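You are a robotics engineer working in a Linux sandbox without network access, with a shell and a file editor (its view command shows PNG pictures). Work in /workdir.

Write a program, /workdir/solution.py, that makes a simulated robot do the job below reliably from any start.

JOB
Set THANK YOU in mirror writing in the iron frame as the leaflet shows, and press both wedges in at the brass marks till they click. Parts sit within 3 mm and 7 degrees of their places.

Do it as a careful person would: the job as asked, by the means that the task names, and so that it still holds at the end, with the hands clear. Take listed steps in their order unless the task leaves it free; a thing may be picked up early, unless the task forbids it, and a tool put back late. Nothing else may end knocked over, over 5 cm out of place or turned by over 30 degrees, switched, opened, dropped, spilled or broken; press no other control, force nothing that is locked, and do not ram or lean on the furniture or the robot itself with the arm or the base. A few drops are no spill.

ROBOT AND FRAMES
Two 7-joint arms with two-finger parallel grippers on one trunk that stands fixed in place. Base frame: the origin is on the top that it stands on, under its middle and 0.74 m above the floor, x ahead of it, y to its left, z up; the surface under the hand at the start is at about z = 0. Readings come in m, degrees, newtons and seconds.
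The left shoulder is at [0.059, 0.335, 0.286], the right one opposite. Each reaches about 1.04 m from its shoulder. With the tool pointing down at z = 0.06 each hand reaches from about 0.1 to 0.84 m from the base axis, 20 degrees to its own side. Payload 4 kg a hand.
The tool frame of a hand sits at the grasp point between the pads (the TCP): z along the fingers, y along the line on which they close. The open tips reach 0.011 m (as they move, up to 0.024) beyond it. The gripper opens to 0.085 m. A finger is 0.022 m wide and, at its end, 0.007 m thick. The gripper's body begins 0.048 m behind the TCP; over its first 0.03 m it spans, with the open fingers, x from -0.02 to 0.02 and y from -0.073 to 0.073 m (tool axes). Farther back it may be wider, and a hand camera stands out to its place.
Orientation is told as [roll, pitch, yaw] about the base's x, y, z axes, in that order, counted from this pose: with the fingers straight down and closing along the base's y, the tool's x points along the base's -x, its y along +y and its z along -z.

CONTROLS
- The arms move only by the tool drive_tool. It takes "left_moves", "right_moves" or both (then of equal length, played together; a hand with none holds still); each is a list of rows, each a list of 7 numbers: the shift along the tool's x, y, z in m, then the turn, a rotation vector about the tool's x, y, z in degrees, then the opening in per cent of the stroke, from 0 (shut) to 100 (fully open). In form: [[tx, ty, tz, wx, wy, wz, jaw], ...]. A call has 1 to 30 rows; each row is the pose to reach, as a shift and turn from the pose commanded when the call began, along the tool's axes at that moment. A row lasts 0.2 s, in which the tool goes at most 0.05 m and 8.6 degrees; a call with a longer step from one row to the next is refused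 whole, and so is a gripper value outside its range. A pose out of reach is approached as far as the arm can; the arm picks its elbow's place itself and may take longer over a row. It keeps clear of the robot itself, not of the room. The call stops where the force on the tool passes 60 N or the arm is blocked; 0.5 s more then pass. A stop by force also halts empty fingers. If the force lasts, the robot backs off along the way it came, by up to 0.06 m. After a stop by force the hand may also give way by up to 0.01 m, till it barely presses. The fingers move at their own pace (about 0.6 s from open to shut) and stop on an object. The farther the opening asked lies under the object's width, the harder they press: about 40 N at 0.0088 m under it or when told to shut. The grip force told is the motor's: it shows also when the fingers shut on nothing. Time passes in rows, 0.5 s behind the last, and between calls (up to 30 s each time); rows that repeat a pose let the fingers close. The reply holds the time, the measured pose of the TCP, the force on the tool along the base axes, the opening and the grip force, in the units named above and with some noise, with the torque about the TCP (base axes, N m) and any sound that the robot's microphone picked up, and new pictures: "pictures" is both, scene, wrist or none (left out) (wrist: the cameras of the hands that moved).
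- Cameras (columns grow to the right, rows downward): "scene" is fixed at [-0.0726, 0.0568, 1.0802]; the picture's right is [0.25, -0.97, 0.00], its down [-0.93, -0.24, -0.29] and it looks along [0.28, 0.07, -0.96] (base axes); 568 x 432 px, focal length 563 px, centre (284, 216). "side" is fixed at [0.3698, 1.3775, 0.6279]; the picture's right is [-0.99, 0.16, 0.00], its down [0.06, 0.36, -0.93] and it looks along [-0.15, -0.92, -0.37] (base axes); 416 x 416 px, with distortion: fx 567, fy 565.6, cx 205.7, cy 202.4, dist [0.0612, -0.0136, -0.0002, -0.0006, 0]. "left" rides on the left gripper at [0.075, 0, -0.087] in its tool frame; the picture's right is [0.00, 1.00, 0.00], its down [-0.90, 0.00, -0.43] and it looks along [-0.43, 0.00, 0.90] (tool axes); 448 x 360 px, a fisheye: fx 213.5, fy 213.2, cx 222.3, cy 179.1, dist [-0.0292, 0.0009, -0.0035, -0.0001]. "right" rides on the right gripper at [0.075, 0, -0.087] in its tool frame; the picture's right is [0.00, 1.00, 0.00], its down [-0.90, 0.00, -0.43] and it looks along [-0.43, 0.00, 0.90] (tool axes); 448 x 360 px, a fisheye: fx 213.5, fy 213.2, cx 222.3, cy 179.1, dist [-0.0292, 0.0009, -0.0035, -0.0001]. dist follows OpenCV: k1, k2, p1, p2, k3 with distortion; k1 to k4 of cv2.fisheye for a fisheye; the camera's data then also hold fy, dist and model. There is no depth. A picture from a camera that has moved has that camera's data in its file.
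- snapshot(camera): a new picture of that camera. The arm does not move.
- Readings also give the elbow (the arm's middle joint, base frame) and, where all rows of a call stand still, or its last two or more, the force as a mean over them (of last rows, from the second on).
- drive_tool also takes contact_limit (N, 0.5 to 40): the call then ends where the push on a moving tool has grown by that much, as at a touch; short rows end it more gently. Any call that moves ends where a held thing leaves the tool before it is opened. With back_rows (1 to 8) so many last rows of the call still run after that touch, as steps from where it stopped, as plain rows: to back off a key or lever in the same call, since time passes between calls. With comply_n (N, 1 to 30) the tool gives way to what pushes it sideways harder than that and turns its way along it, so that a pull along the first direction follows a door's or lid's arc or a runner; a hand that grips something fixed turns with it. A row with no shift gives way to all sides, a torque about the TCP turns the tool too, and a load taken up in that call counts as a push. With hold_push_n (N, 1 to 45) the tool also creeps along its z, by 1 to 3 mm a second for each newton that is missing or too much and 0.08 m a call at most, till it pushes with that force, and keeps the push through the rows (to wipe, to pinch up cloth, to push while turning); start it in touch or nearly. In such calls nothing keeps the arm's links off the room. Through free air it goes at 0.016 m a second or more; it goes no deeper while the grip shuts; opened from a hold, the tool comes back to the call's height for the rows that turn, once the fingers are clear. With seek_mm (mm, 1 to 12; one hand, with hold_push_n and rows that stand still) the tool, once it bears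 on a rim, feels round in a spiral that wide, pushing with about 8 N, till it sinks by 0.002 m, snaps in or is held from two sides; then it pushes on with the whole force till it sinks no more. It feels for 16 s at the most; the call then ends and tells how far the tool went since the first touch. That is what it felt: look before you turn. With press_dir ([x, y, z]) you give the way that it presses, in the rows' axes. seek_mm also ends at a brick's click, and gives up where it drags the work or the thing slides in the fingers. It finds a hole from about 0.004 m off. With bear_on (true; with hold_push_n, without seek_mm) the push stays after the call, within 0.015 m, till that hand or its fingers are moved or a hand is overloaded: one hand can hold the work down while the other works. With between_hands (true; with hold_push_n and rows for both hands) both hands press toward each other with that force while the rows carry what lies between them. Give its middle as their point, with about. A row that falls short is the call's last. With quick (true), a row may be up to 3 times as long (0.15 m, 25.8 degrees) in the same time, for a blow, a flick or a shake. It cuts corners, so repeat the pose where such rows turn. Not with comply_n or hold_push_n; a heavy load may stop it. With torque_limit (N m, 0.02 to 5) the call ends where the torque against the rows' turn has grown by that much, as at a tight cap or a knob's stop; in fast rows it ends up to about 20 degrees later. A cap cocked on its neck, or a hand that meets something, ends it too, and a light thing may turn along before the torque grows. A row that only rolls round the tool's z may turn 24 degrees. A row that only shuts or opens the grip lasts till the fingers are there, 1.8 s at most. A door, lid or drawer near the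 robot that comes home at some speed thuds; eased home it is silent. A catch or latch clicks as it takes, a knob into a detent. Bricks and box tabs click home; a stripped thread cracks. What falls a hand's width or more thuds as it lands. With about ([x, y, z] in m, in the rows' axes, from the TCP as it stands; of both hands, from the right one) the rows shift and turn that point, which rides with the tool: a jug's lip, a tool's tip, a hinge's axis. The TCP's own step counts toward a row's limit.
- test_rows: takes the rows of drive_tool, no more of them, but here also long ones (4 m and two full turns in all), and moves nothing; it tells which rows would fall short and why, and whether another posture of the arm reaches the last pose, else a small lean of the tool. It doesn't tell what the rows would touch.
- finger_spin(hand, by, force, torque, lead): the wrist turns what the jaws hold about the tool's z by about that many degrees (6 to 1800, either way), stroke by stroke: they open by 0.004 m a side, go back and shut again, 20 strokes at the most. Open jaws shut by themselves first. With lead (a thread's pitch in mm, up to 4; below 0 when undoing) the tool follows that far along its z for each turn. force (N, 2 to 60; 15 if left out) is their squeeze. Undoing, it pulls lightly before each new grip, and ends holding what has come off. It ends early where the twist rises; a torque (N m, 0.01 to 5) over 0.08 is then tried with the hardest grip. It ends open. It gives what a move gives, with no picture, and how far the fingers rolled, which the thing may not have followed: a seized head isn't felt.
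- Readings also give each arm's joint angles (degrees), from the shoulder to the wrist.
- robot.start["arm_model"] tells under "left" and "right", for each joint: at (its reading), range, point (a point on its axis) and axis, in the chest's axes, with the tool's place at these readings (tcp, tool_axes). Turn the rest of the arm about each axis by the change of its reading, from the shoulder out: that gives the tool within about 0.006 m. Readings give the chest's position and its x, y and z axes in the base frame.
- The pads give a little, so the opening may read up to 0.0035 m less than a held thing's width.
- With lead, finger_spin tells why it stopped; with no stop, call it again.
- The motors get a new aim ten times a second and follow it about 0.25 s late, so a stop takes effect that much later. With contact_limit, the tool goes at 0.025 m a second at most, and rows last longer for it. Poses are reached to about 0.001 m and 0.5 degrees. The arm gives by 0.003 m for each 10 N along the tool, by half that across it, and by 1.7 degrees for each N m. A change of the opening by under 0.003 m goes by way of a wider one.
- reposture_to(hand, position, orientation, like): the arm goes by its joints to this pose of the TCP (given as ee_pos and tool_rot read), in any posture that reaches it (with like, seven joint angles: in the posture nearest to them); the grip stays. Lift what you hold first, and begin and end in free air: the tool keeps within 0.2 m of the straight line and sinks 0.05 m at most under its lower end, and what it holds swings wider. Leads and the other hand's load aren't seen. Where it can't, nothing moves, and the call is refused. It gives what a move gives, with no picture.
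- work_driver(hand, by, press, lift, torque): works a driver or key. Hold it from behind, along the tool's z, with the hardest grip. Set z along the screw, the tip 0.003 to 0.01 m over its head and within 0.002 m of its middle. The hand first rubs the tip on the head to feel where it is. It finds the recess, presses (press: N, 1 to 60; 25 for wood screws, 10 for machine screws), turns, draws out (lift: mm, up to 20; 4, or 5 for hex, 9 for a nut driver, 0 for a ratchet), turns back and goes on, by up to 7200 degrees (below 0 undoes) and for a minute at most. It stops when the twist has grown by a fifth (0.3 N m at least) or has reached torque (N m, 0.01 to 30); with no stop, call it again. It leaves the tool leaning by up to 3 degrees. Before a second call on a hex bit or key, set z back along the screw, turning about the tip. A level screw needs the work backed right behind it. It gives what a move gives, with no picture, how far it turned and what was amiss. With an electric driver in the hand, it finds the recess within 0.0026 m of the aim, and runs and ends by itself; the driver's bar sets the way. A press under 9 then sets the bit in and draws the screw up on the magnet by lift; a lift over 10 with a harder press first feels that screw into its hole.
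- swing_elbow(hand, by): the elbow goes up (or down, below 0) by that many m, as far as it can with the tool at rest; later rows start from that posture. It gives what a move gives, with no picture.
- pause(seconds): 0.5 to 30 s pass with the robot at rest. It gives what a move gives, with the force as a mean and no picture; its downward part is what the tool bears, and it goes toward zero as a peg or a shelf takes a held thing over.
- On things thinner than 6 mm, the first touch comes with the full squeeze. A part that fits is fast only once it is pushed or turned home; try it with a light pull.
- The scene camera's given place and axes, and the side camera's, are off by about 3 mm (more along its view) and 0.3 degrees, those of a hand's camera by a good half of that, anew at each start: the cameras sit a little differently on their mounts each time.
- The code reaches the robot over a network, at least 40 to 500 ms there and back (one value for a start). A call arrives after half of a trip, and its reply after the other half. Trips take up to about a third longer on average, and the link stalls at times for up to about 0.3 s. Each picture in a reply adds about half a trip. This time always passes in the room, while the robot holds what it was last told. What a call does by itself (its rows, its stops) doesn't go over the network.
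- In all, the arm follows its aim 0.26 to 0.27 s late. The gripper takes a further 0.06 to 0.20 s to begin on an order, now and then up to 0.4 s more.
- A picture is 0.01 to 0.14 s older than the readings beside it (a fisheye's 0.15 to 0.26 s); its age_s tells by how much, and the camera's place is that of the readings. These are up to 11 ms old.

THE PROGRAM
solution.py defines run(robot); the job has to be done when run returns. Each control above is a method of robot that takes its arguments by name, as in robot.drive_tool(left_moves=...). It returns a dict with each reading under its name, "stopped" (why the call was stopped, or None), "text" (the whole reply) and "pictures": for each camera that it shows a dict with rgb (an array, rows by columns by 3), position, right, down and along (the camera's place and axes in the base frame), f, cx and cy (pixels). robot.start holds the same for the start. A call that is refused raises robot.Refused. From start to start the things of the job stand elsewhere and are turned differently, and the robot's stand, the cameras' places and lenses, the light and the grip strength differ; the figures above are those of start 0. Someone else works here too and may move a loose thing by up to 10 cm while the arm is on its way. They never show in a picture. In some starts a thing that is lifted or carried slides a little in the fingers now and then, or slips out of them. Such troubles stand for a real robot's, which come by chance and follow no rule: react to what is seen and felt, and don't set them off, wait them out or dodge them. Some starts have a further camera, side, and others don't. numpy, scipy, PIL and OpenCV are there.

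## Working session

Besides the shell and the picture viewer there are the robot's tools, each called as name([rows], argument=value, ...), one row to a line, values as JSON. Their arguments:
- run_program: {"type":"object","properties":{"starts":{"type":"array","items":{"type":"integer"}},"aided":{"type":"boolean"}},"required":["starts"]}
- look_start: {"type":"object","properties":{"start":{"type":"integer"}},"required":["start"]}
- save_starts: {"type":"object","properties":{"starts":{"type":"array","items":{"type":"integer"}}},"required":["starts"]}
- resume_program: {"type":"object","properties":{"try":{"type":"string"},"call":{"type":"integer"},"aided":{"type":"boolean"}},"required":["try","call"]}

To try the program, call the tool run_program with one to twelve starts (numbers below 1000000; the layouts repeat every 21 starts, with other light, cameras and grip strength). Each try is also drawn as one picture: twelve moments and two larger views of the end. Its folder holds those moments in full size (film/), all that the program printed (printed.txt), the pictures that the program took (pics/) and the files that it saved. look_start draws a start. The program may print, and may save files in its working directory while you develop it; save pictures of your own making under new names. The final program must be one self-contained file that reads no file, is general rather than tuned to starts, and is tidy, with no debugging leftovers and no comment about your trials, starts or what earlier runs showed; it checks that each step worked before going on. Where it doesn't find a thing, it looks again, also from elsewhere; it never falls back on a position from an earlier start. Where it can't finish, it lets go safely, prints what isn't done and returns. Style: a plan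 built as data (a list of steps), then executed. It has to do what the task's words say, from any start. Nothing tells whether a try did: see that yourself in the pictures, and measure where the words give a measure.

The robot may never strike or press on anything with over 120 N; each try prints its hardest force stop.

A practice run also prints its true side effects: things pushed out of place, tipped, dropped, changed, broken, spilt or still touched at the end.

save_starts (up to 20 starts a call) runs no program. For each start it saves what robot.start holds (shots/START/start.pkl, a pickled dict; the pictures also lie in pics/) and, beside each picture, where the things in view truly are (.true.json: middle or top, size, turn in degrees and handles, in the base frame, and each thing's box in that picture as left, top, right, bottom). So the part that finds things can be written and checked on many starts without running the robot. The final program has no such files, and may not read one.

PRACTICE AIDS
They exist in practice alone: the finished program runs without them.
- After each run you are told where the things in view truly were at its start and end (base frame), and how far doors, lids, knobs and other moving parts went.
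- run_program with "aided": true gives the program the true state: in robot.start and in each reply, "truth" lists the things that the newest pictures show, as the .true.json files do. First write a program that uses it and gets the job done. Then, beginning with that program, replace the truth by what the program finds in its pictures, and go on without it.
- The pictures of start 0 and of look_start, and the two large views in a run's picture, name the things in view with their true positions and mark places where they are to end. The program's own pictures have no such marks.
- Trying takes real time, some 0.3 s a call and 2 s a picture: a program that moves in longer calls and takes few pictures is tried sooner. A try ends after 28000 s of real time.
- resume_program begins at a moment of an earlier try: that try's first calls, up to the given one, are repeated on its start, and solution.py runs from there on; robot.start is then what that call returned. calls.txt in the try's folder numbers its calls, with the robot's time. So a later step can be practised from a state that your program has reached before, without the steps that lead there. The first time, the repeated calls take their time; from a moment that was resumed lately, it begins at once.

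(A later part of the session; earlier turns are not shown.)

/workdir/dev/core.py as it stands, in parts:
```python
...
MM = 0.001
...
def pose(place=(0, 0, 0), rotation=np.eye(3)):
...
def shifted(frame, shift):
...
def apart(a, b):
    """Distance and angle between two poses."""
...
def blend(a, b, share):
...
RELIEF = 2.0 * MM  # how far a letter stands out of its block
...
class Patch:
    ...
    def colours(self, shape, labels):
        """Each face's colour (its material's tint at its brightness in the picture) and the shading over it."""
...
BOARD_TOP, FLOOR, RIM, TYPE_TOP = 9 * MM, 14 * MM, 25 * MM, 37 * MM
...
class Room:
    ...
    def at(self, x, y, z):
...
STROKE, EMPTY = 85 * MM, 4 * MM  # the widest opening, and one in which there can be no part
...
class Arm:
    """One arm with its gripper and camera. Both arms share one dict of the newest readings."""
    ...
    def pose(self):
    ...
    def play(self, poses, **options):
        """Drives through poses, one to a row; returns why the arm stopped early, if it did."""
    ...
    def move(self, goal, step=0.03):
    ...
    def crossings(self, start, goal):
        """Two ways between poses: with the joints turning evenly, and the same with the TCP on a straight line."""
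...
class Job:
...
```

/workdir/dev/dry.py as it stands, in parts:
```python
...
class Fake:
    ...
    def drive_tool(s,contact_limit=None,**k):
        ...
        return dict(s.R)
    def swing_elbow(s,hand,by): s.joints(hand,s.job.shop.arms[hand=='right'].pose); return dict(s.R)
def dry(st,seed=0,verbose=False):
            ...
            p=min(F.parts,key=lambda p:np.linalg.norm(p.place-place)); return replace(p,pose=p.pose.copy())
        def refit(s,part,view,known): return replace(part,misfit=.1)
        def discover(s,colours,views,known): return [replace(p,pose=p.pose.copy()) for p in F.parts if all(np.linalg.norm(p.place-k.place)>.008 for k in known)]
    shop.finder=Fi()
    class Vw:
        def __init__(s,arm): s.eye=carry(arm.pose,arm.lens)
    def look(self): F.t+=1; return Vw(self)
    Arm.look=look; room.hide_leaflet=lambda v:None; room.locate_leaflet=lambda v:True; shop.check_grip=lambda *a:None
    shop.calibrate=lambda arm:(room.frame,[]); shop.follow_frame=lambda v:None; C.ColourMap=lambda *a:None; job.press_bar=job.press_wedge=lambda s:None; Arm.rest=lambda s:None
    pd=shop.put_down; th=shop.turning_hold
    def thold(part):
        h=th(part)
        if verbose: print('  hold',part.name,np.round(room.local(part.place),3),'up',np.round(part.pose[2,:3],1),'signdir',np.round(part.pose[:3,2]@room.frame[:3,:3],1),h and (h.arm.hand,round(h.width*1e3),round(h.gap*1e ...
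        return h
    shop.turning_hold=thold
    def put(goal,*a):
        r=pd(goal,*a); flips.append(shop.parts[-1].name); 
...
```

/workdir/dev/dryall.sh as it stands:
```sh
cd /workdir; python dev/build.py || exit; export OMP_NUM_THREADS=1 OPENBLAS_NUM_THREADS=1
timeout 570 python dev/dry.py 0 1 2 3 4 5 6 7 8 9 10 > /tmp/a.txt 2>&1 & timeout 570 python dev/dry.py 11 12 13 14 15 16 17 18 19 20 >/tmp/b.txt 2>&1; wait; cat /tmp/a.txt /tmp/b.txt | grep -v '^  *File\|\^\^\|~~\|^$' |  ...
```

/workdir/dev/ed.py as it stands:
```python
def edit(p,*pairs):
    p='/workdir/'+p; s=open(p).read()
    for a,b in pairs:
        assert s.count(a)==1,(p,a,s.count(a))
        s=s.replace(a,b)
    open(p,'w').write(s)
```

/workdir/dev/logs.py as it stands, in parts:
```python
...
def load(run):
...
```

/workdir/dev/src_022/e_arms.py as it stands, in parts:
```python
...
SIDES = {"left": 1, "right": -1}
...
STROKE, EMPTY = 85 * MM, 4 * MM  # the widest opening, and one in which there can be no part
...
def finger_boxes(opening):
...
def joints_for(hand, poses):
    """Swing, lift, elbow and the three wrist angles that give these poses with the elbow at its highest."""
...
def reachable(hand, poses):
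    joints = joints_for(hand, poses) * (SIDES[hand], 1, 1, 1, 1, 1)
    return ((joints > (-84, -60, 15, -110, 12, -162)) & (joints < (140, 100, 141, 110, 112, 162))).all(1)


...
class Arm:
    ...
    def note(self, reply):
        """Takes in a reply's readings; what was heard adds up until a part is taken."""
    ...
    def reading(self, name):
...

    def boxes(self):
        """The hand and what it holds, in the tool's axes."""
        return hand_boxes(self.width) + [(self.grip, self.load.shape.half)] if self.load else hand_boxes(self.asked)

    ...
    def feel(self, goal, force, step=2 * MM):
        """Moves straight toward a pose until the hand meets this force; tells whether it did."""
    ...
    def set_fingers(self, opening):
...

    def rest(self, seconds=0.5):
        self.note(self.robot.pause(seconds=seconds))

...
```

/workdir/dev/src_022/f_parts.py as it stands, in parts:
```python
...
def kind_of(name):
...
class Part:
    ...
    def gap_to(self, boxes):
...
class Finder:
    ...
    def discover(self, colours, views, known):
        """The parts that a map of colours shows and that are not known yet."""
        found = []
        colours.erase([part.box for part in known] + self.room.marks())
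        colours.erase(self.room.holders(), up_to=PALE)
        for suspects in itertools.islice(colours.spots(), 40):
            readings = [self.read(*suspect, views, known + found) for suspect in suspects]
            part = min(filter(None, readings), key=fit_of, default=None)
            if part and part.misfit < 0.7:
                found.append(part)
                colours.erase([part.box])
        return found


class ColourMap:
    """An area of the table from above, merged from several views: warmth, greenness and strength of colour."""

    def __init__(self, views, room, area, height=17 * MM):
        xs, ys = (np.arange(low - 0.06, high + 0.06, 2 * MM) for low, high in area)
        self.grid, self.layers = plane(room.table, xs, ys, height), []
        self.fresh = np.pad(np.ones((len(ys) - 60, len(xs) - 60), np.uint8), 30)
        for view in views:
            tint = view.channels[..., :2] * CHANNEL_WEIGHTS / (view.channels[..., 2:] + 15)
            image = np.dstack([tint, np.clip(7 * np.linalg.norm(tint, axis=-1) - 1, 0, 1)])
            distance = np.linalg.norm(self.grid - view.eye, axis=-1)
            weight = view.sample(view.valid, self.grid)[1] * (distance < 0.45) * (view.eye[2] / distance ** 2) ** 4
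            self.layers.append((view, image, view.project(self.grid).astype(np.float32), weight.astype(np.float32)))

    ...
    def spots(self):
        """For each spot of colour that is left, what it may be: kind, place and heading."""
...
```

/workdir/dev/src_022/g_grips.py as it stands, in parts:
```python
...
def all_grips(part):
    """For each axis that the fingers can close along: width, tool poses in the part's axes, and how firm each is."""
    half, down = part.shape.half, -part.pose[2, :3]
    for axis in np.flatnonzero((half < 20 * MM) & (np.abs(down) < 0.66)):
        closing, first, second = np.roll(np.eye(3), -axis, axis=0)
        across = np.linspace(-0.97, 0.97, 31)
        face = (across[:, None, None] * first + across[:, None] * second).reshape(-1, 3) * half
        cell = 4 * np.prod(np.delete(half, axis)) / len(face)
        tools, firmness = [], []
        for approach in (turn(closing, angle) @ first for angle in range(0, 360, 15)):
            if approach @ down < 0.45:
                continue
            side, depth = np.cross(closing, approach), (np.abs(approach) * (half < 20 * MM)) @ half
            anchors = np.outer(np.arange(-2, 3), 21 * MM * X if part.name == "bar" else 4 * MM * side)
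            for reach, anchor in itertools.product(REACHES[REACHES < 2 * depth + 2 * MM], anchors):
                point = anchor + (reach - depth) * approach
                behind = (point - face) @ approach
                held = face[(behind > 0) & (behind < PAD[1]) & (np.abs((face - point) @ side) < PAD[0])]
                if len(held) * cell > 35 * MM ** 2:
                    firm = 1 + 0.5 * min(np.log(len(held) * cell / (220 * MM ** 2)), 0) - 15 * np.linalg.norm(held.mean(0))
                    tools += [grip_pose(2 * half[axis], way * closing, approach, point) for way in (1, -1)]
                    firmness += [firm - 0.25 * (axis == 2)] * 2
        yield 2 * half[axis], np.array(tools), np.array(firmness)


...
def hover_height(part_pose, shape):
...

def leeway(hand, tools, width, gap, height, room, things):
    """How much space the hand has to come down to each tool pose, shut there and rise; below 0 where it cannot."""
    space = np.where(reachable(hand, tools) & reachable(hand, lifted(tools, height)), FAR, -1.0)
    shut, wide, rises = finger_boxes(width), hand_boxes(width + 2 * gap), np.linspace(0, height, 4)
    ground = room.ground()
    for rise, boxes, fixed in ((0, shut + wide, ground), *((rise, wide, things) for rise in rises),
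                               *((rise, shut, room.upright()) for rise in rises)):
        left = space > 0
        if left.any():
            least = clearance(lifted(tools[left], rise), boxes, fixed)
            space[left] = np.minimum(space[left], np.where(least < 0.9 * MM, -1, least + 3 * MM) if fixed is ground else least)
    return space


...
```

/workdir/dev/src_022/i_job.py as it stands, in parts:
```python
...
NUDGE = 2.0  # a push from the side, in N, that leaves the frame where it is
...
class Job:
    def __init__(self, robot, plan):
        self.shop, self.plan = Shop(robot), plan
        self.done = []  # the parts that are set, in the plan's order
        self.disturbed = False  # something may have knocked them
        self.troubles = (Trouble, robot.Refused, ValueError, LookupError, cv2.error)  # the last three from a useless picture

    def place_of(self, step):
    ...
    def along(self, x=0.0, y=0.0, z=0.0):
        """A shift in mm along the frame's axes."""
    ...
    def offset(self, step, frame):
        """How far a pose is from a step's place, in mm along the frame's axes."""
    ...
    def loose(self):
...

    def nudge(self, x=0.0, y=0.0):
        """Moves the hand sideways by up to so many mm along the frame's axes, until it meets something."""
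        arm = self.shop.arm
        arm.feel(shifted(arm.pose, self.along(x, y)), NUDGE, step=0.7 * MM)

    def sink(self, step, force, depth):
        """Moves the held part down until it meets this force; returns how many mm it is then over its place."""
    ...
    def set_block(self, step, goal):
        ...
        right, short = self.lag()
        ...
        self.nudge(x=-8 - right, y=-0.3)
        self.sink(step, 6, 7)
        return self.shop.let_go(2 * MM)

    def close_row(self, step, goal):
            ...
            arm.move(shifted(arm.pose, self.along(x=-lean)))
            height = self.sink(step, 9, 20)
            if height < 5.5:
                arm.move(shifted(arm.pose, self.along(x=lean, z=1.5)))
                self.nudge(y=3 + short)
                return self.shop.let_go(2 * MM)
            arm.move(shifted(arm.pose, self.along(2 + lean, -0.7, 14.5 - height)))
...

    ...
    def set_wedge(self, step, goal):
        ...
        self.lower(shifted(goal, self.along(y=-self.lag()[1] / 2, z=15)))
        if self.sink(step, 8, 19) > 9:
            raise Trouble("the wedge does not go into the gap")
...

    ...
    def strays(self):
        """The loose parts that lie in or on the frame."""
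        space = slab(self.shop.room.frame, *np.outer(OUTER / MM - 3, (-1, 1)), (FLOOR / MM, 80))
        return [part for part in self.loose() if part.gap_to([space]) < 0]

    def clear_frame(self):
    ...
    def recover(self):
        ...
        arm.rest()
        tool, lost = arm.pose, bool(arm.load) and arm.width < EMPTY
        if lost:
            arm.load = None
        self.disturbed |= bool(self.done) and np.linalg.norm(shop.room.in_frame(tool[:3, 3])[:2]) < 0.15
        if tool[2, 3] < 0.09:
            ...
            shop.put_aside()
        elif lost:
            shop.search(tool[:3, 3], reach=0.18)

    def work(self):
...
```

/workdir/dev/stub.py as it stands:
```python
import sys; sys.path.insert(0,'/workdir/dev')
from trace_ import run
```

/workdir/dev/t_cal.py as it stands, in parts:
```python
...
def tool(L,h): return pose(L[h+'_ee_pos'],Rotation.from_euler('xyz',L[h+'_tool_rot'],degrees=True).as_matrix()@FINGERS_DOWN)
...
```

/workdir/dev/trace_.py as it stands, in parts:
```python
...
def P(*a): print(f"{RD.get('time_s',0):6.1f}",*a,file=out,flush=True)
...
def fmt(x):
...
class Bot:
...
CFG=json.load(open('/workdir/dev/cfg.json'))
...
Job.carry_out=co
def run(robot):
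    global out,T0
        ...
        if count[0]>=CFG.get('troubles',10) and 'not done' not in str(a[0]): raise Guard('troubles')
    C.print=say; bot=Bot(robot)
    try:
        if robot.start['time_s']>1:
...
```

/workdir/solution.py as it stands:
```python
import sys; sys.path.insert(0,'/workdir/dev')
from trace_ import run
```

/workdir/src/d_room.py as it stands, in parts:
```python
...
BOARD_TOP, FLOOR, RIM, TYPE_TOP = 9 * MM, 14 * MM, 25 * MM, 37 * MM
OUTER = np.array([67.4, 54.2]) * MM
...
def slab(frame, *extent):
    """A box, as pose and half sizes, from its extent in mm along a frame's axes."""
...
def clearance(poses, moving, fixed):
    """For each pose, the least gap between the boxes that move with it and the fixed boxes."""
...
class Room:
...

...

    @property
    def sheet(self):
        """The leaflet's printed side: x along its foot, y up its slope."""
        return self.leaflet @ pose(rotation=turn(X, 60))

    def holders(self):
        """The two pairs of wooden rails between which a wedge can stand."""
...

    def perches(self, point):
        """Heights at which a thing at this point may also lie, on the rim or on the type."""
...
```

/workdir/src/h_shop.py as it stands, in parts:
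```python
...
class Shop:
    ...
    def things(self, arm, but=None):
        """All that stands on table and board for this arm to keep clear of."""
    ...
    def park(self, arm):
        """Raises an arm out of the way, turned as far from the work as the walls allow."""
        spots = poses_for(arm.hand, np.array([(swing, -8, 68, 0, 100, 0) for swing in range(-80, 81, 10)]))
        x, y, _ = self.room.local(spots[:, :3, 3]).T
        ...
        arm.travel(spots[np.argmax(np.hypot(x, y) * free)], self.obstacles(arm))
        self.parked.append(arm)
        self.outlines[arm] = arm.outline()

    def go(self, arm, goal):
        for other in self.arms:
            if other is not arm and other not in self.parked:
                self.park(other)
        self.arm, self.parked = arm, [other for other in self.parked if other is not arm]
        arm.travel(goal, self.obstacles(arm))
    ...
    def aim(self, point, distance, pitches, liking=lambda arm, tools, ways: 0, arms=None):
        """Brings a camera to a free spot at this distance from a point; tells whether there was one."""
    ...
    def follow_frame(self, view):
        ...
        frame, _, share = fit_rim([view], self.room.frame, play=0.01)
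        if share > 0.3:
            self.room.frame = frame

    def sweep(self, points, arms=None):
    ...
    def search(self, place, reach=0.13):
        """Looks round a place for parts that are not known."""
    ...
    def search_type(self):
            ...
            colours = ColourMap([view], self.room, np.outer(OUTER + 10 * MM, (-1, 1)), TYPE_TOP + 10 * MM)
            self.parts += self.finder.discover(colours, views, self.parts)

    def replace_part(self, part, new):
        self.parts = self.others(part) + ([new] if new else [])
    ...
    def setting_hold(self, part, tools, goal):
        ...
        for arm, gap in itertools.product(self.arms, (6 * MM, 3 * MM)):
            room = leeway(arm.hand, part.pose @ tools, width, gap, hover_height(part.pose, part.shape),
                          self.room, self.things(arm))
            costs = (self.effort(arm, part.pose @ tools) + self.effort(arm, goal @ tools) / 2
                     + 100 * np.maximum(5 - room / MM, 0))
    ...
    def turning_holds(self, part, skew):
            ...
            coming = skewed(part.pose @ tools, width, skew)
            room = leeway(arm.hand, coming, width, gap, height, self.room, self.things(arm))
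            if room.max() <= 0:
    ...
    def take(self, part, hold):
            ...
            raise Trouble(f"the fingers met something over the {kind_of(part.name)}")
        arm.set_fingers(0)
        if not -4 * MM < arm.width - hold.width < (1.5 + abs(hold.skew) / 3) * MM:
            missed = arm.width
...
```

View /workdir/view/a.png

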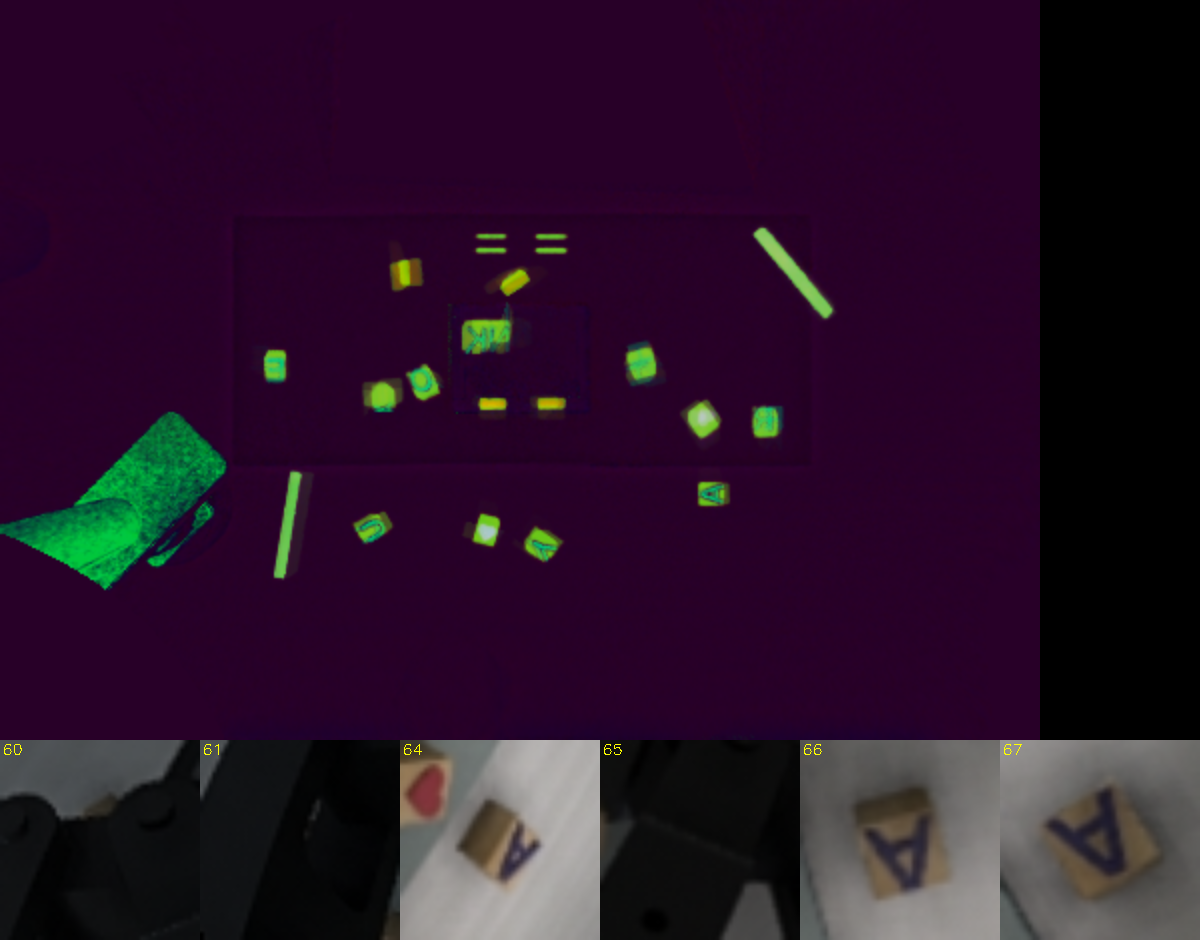

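```bash
cd /workdir && python - <<'E'
import sys; sys.path.insert(0,'dev')
from ed import edit
edit('src/f_parts.py',
("""            image = np.dstack([tint, np.clip(7 * np.linalg.norm(tint, axis=-1) - 1, 0, 1)])
""","""            strength = np.hypot(np.maximum(tint[..., 0], 0), np.minimum(tint[..., 1], np.maximum(tint[..., 0], 0)))
            image = np.dstack([tint, np.clip(7 * strength - 1, 0, 1)])
"""),
("itertools.islice(colours.spots(), 40)","itertools.islice(colours.spots(), 80)"),
('''"""An area of the table from above, merged from several views: warmth, greenness and strength of colour."""''',
 '''"""An area of the table from above, merged from several views: warmth, greenness, and strength of the colours
    that parts have (which blue and green are not)."""'''))
edit('src/e_arms.py',
("(joints > (-84, -60, 15, -110, 12, -162))","(joints > (-84, 3, 15, -110, 12, -162))"),
('''    def boxes(self):''','''    @property
    def reversed(self):
        """Whether the shoulder is bent over backwards, in which posture it cannot swing straight ahead."""
        return self.reading("joint angles")[1] < 0

    def boxes(self):'''),
('''    def rest(self, seconds=0.5):''','''    def unwind(self):
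        """Brings a reversed shoulder round; the upper arm has to stand nearly upright for it."""
        swing, lift, elbow, roll, pitch, spin = joints_for(self.hand, self.pose)[0].tolist()
        side = SIDES[self.hand]
        self.note(self.robot.reposture_to(hand=self.hand, position=self.reading("ee_pos").tolist(),
                                          orientation=self.reading("tool_rot").tolist(),
                                          like=[-side * swing, lift, 0, elbow, side * roll, pitch, side * spin]))

    def rest(self, seconds=0.5):'''))
edit('src/h_shop.py',
("(swing, -8, 68, 0, 100, 0)","(swing, 12, 76, 0, 104, 0)"),
("""        self.parked.append(arm)
""","""        if arm.reversed:
            arm.unwind()
        self.parked.append(arm)
"""),
("""        for other in self.arms:
            if other is not arm and other not in self.parked:
                self.park(other)
""","""        for other in sorted(self.arms, key=lambda other: other is arm):
            if other not in self.parked and (other is not arm or arm.reversed and not arm.load):
                self.park(other)
"""),
("""        if share > 0.3:
            self.room.frame = frame
""","""        if share > 0.25:
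            self.room.frame = frame if apart(frame, self.room.frame)[0] > 2 * MM else blend(self.room.frame, frame, 0.5)
"""),
("""            self.parts += self.finder.discover(colours, views, self.parts)

""","""            self.parts += filter(self.room.holds, self.finder.discover(colours, views, self.parts))

"""),
("""            room = leeway(arm.hand, part.pose @ tools, width, gap, hover_height(part.pose, part.shape),
                          self.room, self.things(arm))
""","""            room = leeway(arm.hand, part.pose @ tools, width, gap, hover_height(part.pose, part.shape),
                          self.room, self.things(arm, but=part), [part.box])
"""),
("room = leeway(arm.hand, coming, width, gap, height, self.room, self.things(arm))","room = leeway(arm.hand, coming, width, gap, height, self.room, self.things(arm, but=part), [part.box])"),
("""        arm.set_fingers(0)
        if not -4""","""        if hold.skew:
            arm.set_fingers(hold.width + 6 * MM)
            arm.feel(shifted(arm.pose, (2 * MM - hold.gap) * np.sin(np.radians(abs(hold.skew))) * Z), 2, step=MM)
        arm.set_fingers(0)
        if not -4"""),
)
edit('src/g_grips.py',
("def leeway(hand, tools, width, gap, height, room, things):","def leeway(hand, tools, width, gap, height, room, things, wanted=()):"),
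('''to each tool pose, shut there and rise; below 0 where it cannot."""''','''to each tool pose, shut on the wanted thing alone and rise;
    below 0 where it cannot."""'''),
("""    for rise, boxes, fixed in ((0, shut + wide, ground), *((rise, wide, things) for rise in rises),
""","""    for rise, boxes, fixed in ((0, shut + wide, ground), (0, finger_boxes(max(width - 4 * MM, 0)), things),
                               *((rise, wide, [*things, *wanted]) for rise in rises),
"""),
("""        cell = 4 * np.prod(np.delete(half, axis)) / len(face)
""","""        cell = 4 * np.prod(np.delete(half, axis)) / len(face)
        if kind_of(part.name) == "block" and axis != 2:
            face = face[face[:, 2] < half[2] - RELIEF]
"""))
edit('src/d_room.py',
('''    def perches(self, point):''','''    def holds(self, part):
        """Whether a part lies in or on the frame."""
        return part.gap_to([slab(self.frame, *np.outer(OUTER / MM - 3, (-1, 1)), (FLOOR / MM, 80))]) < 0

    def perches(self, point):'''))
edit('src/i_job.py',
('''        """The loose parts that lie in or on the frame."""
        space = slab(self.shop.room.frame, *np.outer(OUTER / MM - 3, (-1, 1)), (FLOOR / MM, 80))
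        return [part for part in self.loose() if part.gap_to([space]) < 0]
''','''        return list(filter(self.shop.room.holds, self.loose()))
'''),
("""    def nudge(self, x=0.0, y=0.0):""","""    def nudge(self, x=0.0, y=0.0, force=NUDGE):"""),
("self.along(x, y)), NUDGE, step","self.along(x, y)), force, step"),
("height = self.sink(step, 9, 20)","height = self.sink(step, 9, 26)"),
("""                self.nudge(y=3 + short)
                return""","""                for force in (NUDGE, NUDGE + 0.5, NUDGE + 1):
                    behind = -self.offset(step, arm.pose @ arm.grip)[1]
                    if behind > 1.2 or force == NUDGE:
                        self.nudge(y=max(behind, 0) + 1.5, force=force)
                return"""),
("self.sink(step, 8, 19)","self.sink(step, 8, 23)"),
("self.sink(step, 6, 7)","self.sink(step, 6, 8)"),
("""        tool, lost = arm.pose, bool(arm.load) and arm.width < EMPTY
        if lost:
            arm.load = None
""","""        tool = arm.pose
        if arm.load and arm.width < EMPTY:
            arm.load, self.lost = None, tool[:3, 3]
            arm.set_fingers(2 * EMPTY)
"""),
("""        elif lost:
            shop.search(tool[:3, 3], reach=0.18)
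""","""        if self.lost is not None:
            shop.search(self.lost, reach=0.18)
            self.lost = None
"""),
("""        self.disturbed = False  # something may have knocked them
""","""        self.disturbed = False  # something may have knocked them
        self.lost = None  # where the hand was when a part slipped out, until that has been looked for
"""))
E
python dev/build.py; python dev/t_map.py 022_start46 60 67 191 -135
bash dev/dryall.sh
```

```text
2158 lines
0.112336695
2158 lines
0 OK  14 sim 519 cpu 29 flips N H H T U bumps []
1 OK  15 sim 547 cpu 38 flips T U U heart heart bumps []
2 OK  15 sim 563 cpu 28 flips T T heart Y bar bumps []
3 BAD 15 sim 17 cpu 3 flips  bumps [] 
    raise Trouble(f"there is no clear way for the {self.hand} hand")
core.Trouble: there is no clear way for the right hand
4 OK  15 sim 540 cpu 29 flips H T U Y bar bumps []
5 OK  14 sim 597 cpu 28 flips K N A U O wedge wedge bumps []
6 OK  16 sim 530 cpu 20 flips K A T bar wedge bumps []
7 BAD 14 sim 17 cpu 3 flips  bumps [] 
    raise Trouble(f"there is no clear way for the {self.hand} hand")
core.Trouble: there is no clear way for the right hand
8 OK  15 sim 660 cpu 30 flips K N N U bar bar wedge wedge bumps []
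9 OK  15 sim 478 cpu 23 flips bar heart bar bumps []
10 BAD 14 sim 17 cpu 3 flips  bumps [] 
    raise Trouble(f"there is no clear way for the {self.hand} hand")
core.Trouble: there is no clear way for the right hand
11 OK  14 sim 579 cpu 26 flips K N N Y heart bar bumps []
12 OK  15 sim 556 cpu 23 flips K O heart heart bar bumps []
13 BAD 14 sim 17 cpu 7 flips  bumps [] 
    raise Trouble(f"there is no clear way for the {self.hand} hand")
core.Trouble: there is no clear way for the right hand
14 OK  15 sim 429 cpu 12 flips Y bumps []
15 OK  15 sim 535 cpu 31 flips K N heart U Y bumps []
16 OK  15 sim 476 cpu 21 flips N heart bar bumps []
17 BAD 14 sim 17 cpu 3 flips  bumps [] 
    raise Trouble(f"there is no clear way for the {self.hand} hand")
core.Trouble: there is no clear way for the right hand
18 OK  15 sim 511 cpu 22 flips K H H bar bumps []
19 OK  14 sim 607 cpu 26 flips N A U heart bar bar bar bumps []
20 OK  15 sim 555 cpu 26 flips T heart U Y heart bar bumps []
```

```bash
cd /workdir && cat > /tmp/d.py <<'E'
import sys; sys.path.insert(0,'/workdir/dev')
from dry import *
old=Arm.travel
def tr(self,goal,obs):
    print(self.hand,np.round(joints_for(self.hand,[self.pose,goal])).tolist(),np.round(goal[:3,3],2))
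    try: old(self,goal,obs)
    except Trouble:
        b=self.boxes(); print(clearance([self.pose,goal],b,obs))
        for c in self.crossings(self.pose,goal):
            g=np.array([clearance(c,b,[o]).min() for o in obs]); print(len(obs),np.flatnonzero(g<.015),g[g<.015])
        raise
Arm.travel=tr
dry(int(sys.argv[1]))
E
python /tmp/d.py 3 2>&1 | cut -c1-200 | head -20;python /tmp/d.py 7 2>&1 | cut -c1-200 | head -20
```

```text
right [[-2.0, 9.0, 101.0, -0.0, 70.0, 178.0], [-50.0, 12.0, 76.0, 0.0, 104.0, -0.0]] [ 0.28 -0.59  0.41]
left [[-47.0, 24.0, 87.0, -0.0, 69.0, 133.0], [-65.0, 44.0, 73.0, -14.0, 70.0, 121.0]] [ 0.22 -0.19  0.15]
left [[-65.0, 44.0, 73.0, -14.0, 70.0, 121.0], [-64.0, 31.0, 105.0, -27.0, 58.0, 134.0]] [ 0.12 -0.06  0.13]
left [[-64.0, 31.0, 105.0, -27.0, 58.0, 134.0], [-30.0, 12.0, 76.0, 0.0, 104.0, 0.0]] [0.35 0.16 0.41]
right [[-50.0, 12.0, 76.0, 0.0, 104.0, -0.0], [65.0, 35.0, 87.0, 4.0, 61.0, -132.0]] [0.25 0.13 0.15]
[ 0.03       -0.02866036]
43 [30 31 32 36 37 38 39] [-0.05024267 -0.06162626 -0.0726306  -0.05566389 -0.0567733  -0.03146921
 -0.02935006]
3 BAD 15 sim 17 cpu 4 flips  bumps [] 
           ~~~^^^^^^^^^^^^^^^
  File "/workdir/dev/core.py", line 896, in travel
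    raise Trouble(f"there is no clear way for the {self.hand} hand")
core.Trouble: there is no clear way for the right hand

right [[-30.0, 19.0, 82.0, 0.0, 78.0, 150.0], [-50.0, 12.0, 76.0, 0.0, 104.0, -0.0]] [ 0.28 -0.59  0.41]
left [[-46.0, 22.0, 88.0, -0.0, 70.0, 134.0], [-65.0, 44.0, 74.0, -14.0, 70.0, 121.0]] [ 0.22 -0.19  0.15]
left [[-65.0, 44.0, 74.0, -14.0, 70.0, 121.0], [-64.0, 31.0, 106.0, -27.0, 58.0, 134.0]] [ 0.12 -0.06  0.13]
left [[-64.0, 31.0, 106.0, -27.0, 58.0, 134.0], [-30.0, 12.0, 76.0, 0.0, 104.0, 0.0]] [0.35 0.16 0.41]
right [[-50.0, 12.0, 76.0, 0.0, 104.0, -0.0], [65.0, 35.0, 87.0, 4.0, 61.0, -132.0]] [0.25 0.12 0.15]
[ 0.03       -0.02976036]
43 [30 31 32 36 37 38 39] [-0.04972605 -0.06052429 -0.07215814 -0.05676999 -0.05686018 -0.03256166
 -0.02913406]
7 BAD 14 sim 17 cpu 4 flips  bumps [] 
           ~~~^^^^^^^^^^^^^^^
  File "/workdir/dev/core.py", line 896, in travel
    raise Trouble(f"there is no clear way for the {self.hand} hand")
core.Trouble: there is no clear way for the right hand
```

```bash
cd /workdir && python - <<'E'
import sys; sys.path.insert(0,'dev')
from ed import edit
edit('src/h_shop.py',("(swing, 12, 76, 0, 104, 0)","(swing, 9, 52, 0, 110, 0)"))
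edit('dev/dry.py',("shop.calibrate=lambda arm:(room.frame,[])","shop.calibrate=lambda arm:(shop.aim(room.at(0,0,RIM),.17,[0],arms=[arm]),(room.frame,[]))[1]"),
("    def swing_elbow(s","    def reposture_to(s,hand,**k): return s.swing_elbow(hand,0)\n    def swing_elbow(s"))
E
bash dev/dryall.sh
```

```text
2158 lines
0 OK  14 sim 523 cpu 23 flips N H H T U bumps []
1 OK  15 sim 550 cpu 32 flips T U U heart heart bumps []
2 OK  15 sim 546 cpu 22 flips T T heart Y bar bumps []
3 OK  15 sim 548 cpu 23 flips A A O wedge wedge bumps []
4 OK  15 sim 550 cpu 22 flips H T U Y bar bumps []
5 OK  14 sim 608 cpu 29 flips K N A U O wedge wedge bumps []
6 OK  16 sim 538 cpu 18 flips K A T bar wedge bumps []
7 OK  14 sim 547 cpu 16 flips N N T O heart bumps []
8 OK  15 sim 645 cpu 25 flips K N N U bar bar wedge wedge bumps []
9 OK  15 sim 477 cpu 13 flips bar heart bar bumps []
10 OK  14 sim 588 cpu 23 flips K K N U wedge bumps []
11 OK  14 sim 590 cpu 30 flips K N N Y heart bar bumps []
12 OK  15 sim 537 cpu 25 flips K O heart heart bar bumps []
13 OK  14 sim 549 cpu 22 flips U O Y bar wedge bumps []
14 OK  15 sim 421 cpu 7 flips Y bumps []
15 OK  15 sim 555 cpu 27 flips K N heart U Y bumps []
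16 OK  15 sim 475 cpu 13 flips N heart bar bumps []
17 OK  14 sim 483 cpu 12 flips U O wedge bumps []
18 OK  15 sim 507 cpu 19 flips K H H bar bumps []
19 OK  14 sim 612 cpu 21 flips N A U heart bar bar bar bumps []
20 OK  15 sim 543 cpu 12 flips T heart Y heart bar bumps []
```

```bash
cd /workdir && python - <<'E'
import sys; sys.path.insert(0,'dev')
from ed import edit
edit('dev/trace_.py',("def run(robot):",'''DROPS={}; RNG=[None]
_lw=Job.lower
def lw(self,goal):
    mode=DROPS.pop(len(self.done),None); arm=self.shop.arm
    if mode:
        if mode=='aside': arm.move(shifted(arm.pose,self.along(*RNG[0].uniform(-1,1,2)*(45,35)*(-np.sign(self.plan[len(self.done)].x+1e-6)*.5+RNG[0].uniform(-.5,.5),1),8)))
        P('## DROP',mode,arm.load.name,fmt(arm.pose@arm.grip))
        for jaw in (min(100*(arm.width+.006)/STROKE,100),0): arm.note(arm.robot.drive_tool(**{arm.hand+'_moves':[[0,0,0,0,0,0,jaw]]}))
        arm.play([arm.pose])
    return _lw(self,goal)
Job.lower=lw
def run(robot):'''),
("    C.print=say; bot=Bot(robot)\n","""    C.print=say; bot=Bot(robot); DROPS.clear(); P(os.getcwd())
    key=f"{robot.start['left_ee_pos'][0]:.4f},{robot.start['right_ee_pos'][0]:.4f}"
    if key in CFG.get('drops',{}):
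        seed=CFG['drops'][key]; RNG[0]=np.random.default_rng(seed)
        for k in RNG[0].choice(14,3,replace=False): DROPS[int(k)]=str(RNG[0].choice(['here','aside']))
        P(DROPS)
"""))
E
cp dev/stub.py solution.py; python dev/build.py
```

```text
2158 lines
```

save_starts(starts=[1009,1011,1014,1015,1021,1022])

```text
shots/1009: start.pkl, pics/000_scene.true.json, pics/000_right.true.json, pics/000_left.true.json, pics/000_side.true.json
shots/1011: start.pkl, pics/000_scene.true.json, pics/000_right.true.json, pics/000_left.true.json, pics/000_side.true.json
shots/1014: start.pkl, pics/000_scene.true.json, pics/000_right.true.json, pics/000_left.true.json, pics/000_side.true.json
shots/1015: start.pkl, pics/000_scene.true.json, pics/000_right.true.json, pics/000_left.true.json, pics/000_side.true.json
shots/1021: start.pkl, pics/000_scene.true.json, pics/000_right.true.json, pics/000_left.true.json, pics/000_side.true.json
shots/1022: start.pkl, pics/000_scene.true.json, pics/000_right.true.json, pics/000_left.true.json, pics/000_side.true.json
```

```bash
cd /workdir && cat > dev/setdrops.py <<'E'
import pickle,json,sys
d={}
for s in map(int,sys.argv[1:]):
    S=pickle.load(open(f'/workdir/shots/{s}/start.pkl','rb')); d[f"{S['left_ee_pos'][0]:.4f},{S['right_ee_pos'][0]:.4f}"]=s
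json.dump(dict(troubles=14,cap=2100,drops=d),open('/workdir/dev/cfg.json','w')); print(d)
E
python dev/setdrops.py 1009 1011 1014 1015 1021 1022
```

```text
{'0.5367,0.4294': 1009, '0.5426,0.3577': 1011, '0.4961,0.4450': 1014, '0.4533,0.4370': 1015, '0.5367,0.4585': 1021, '0.4580,0.3743': 1022}
```

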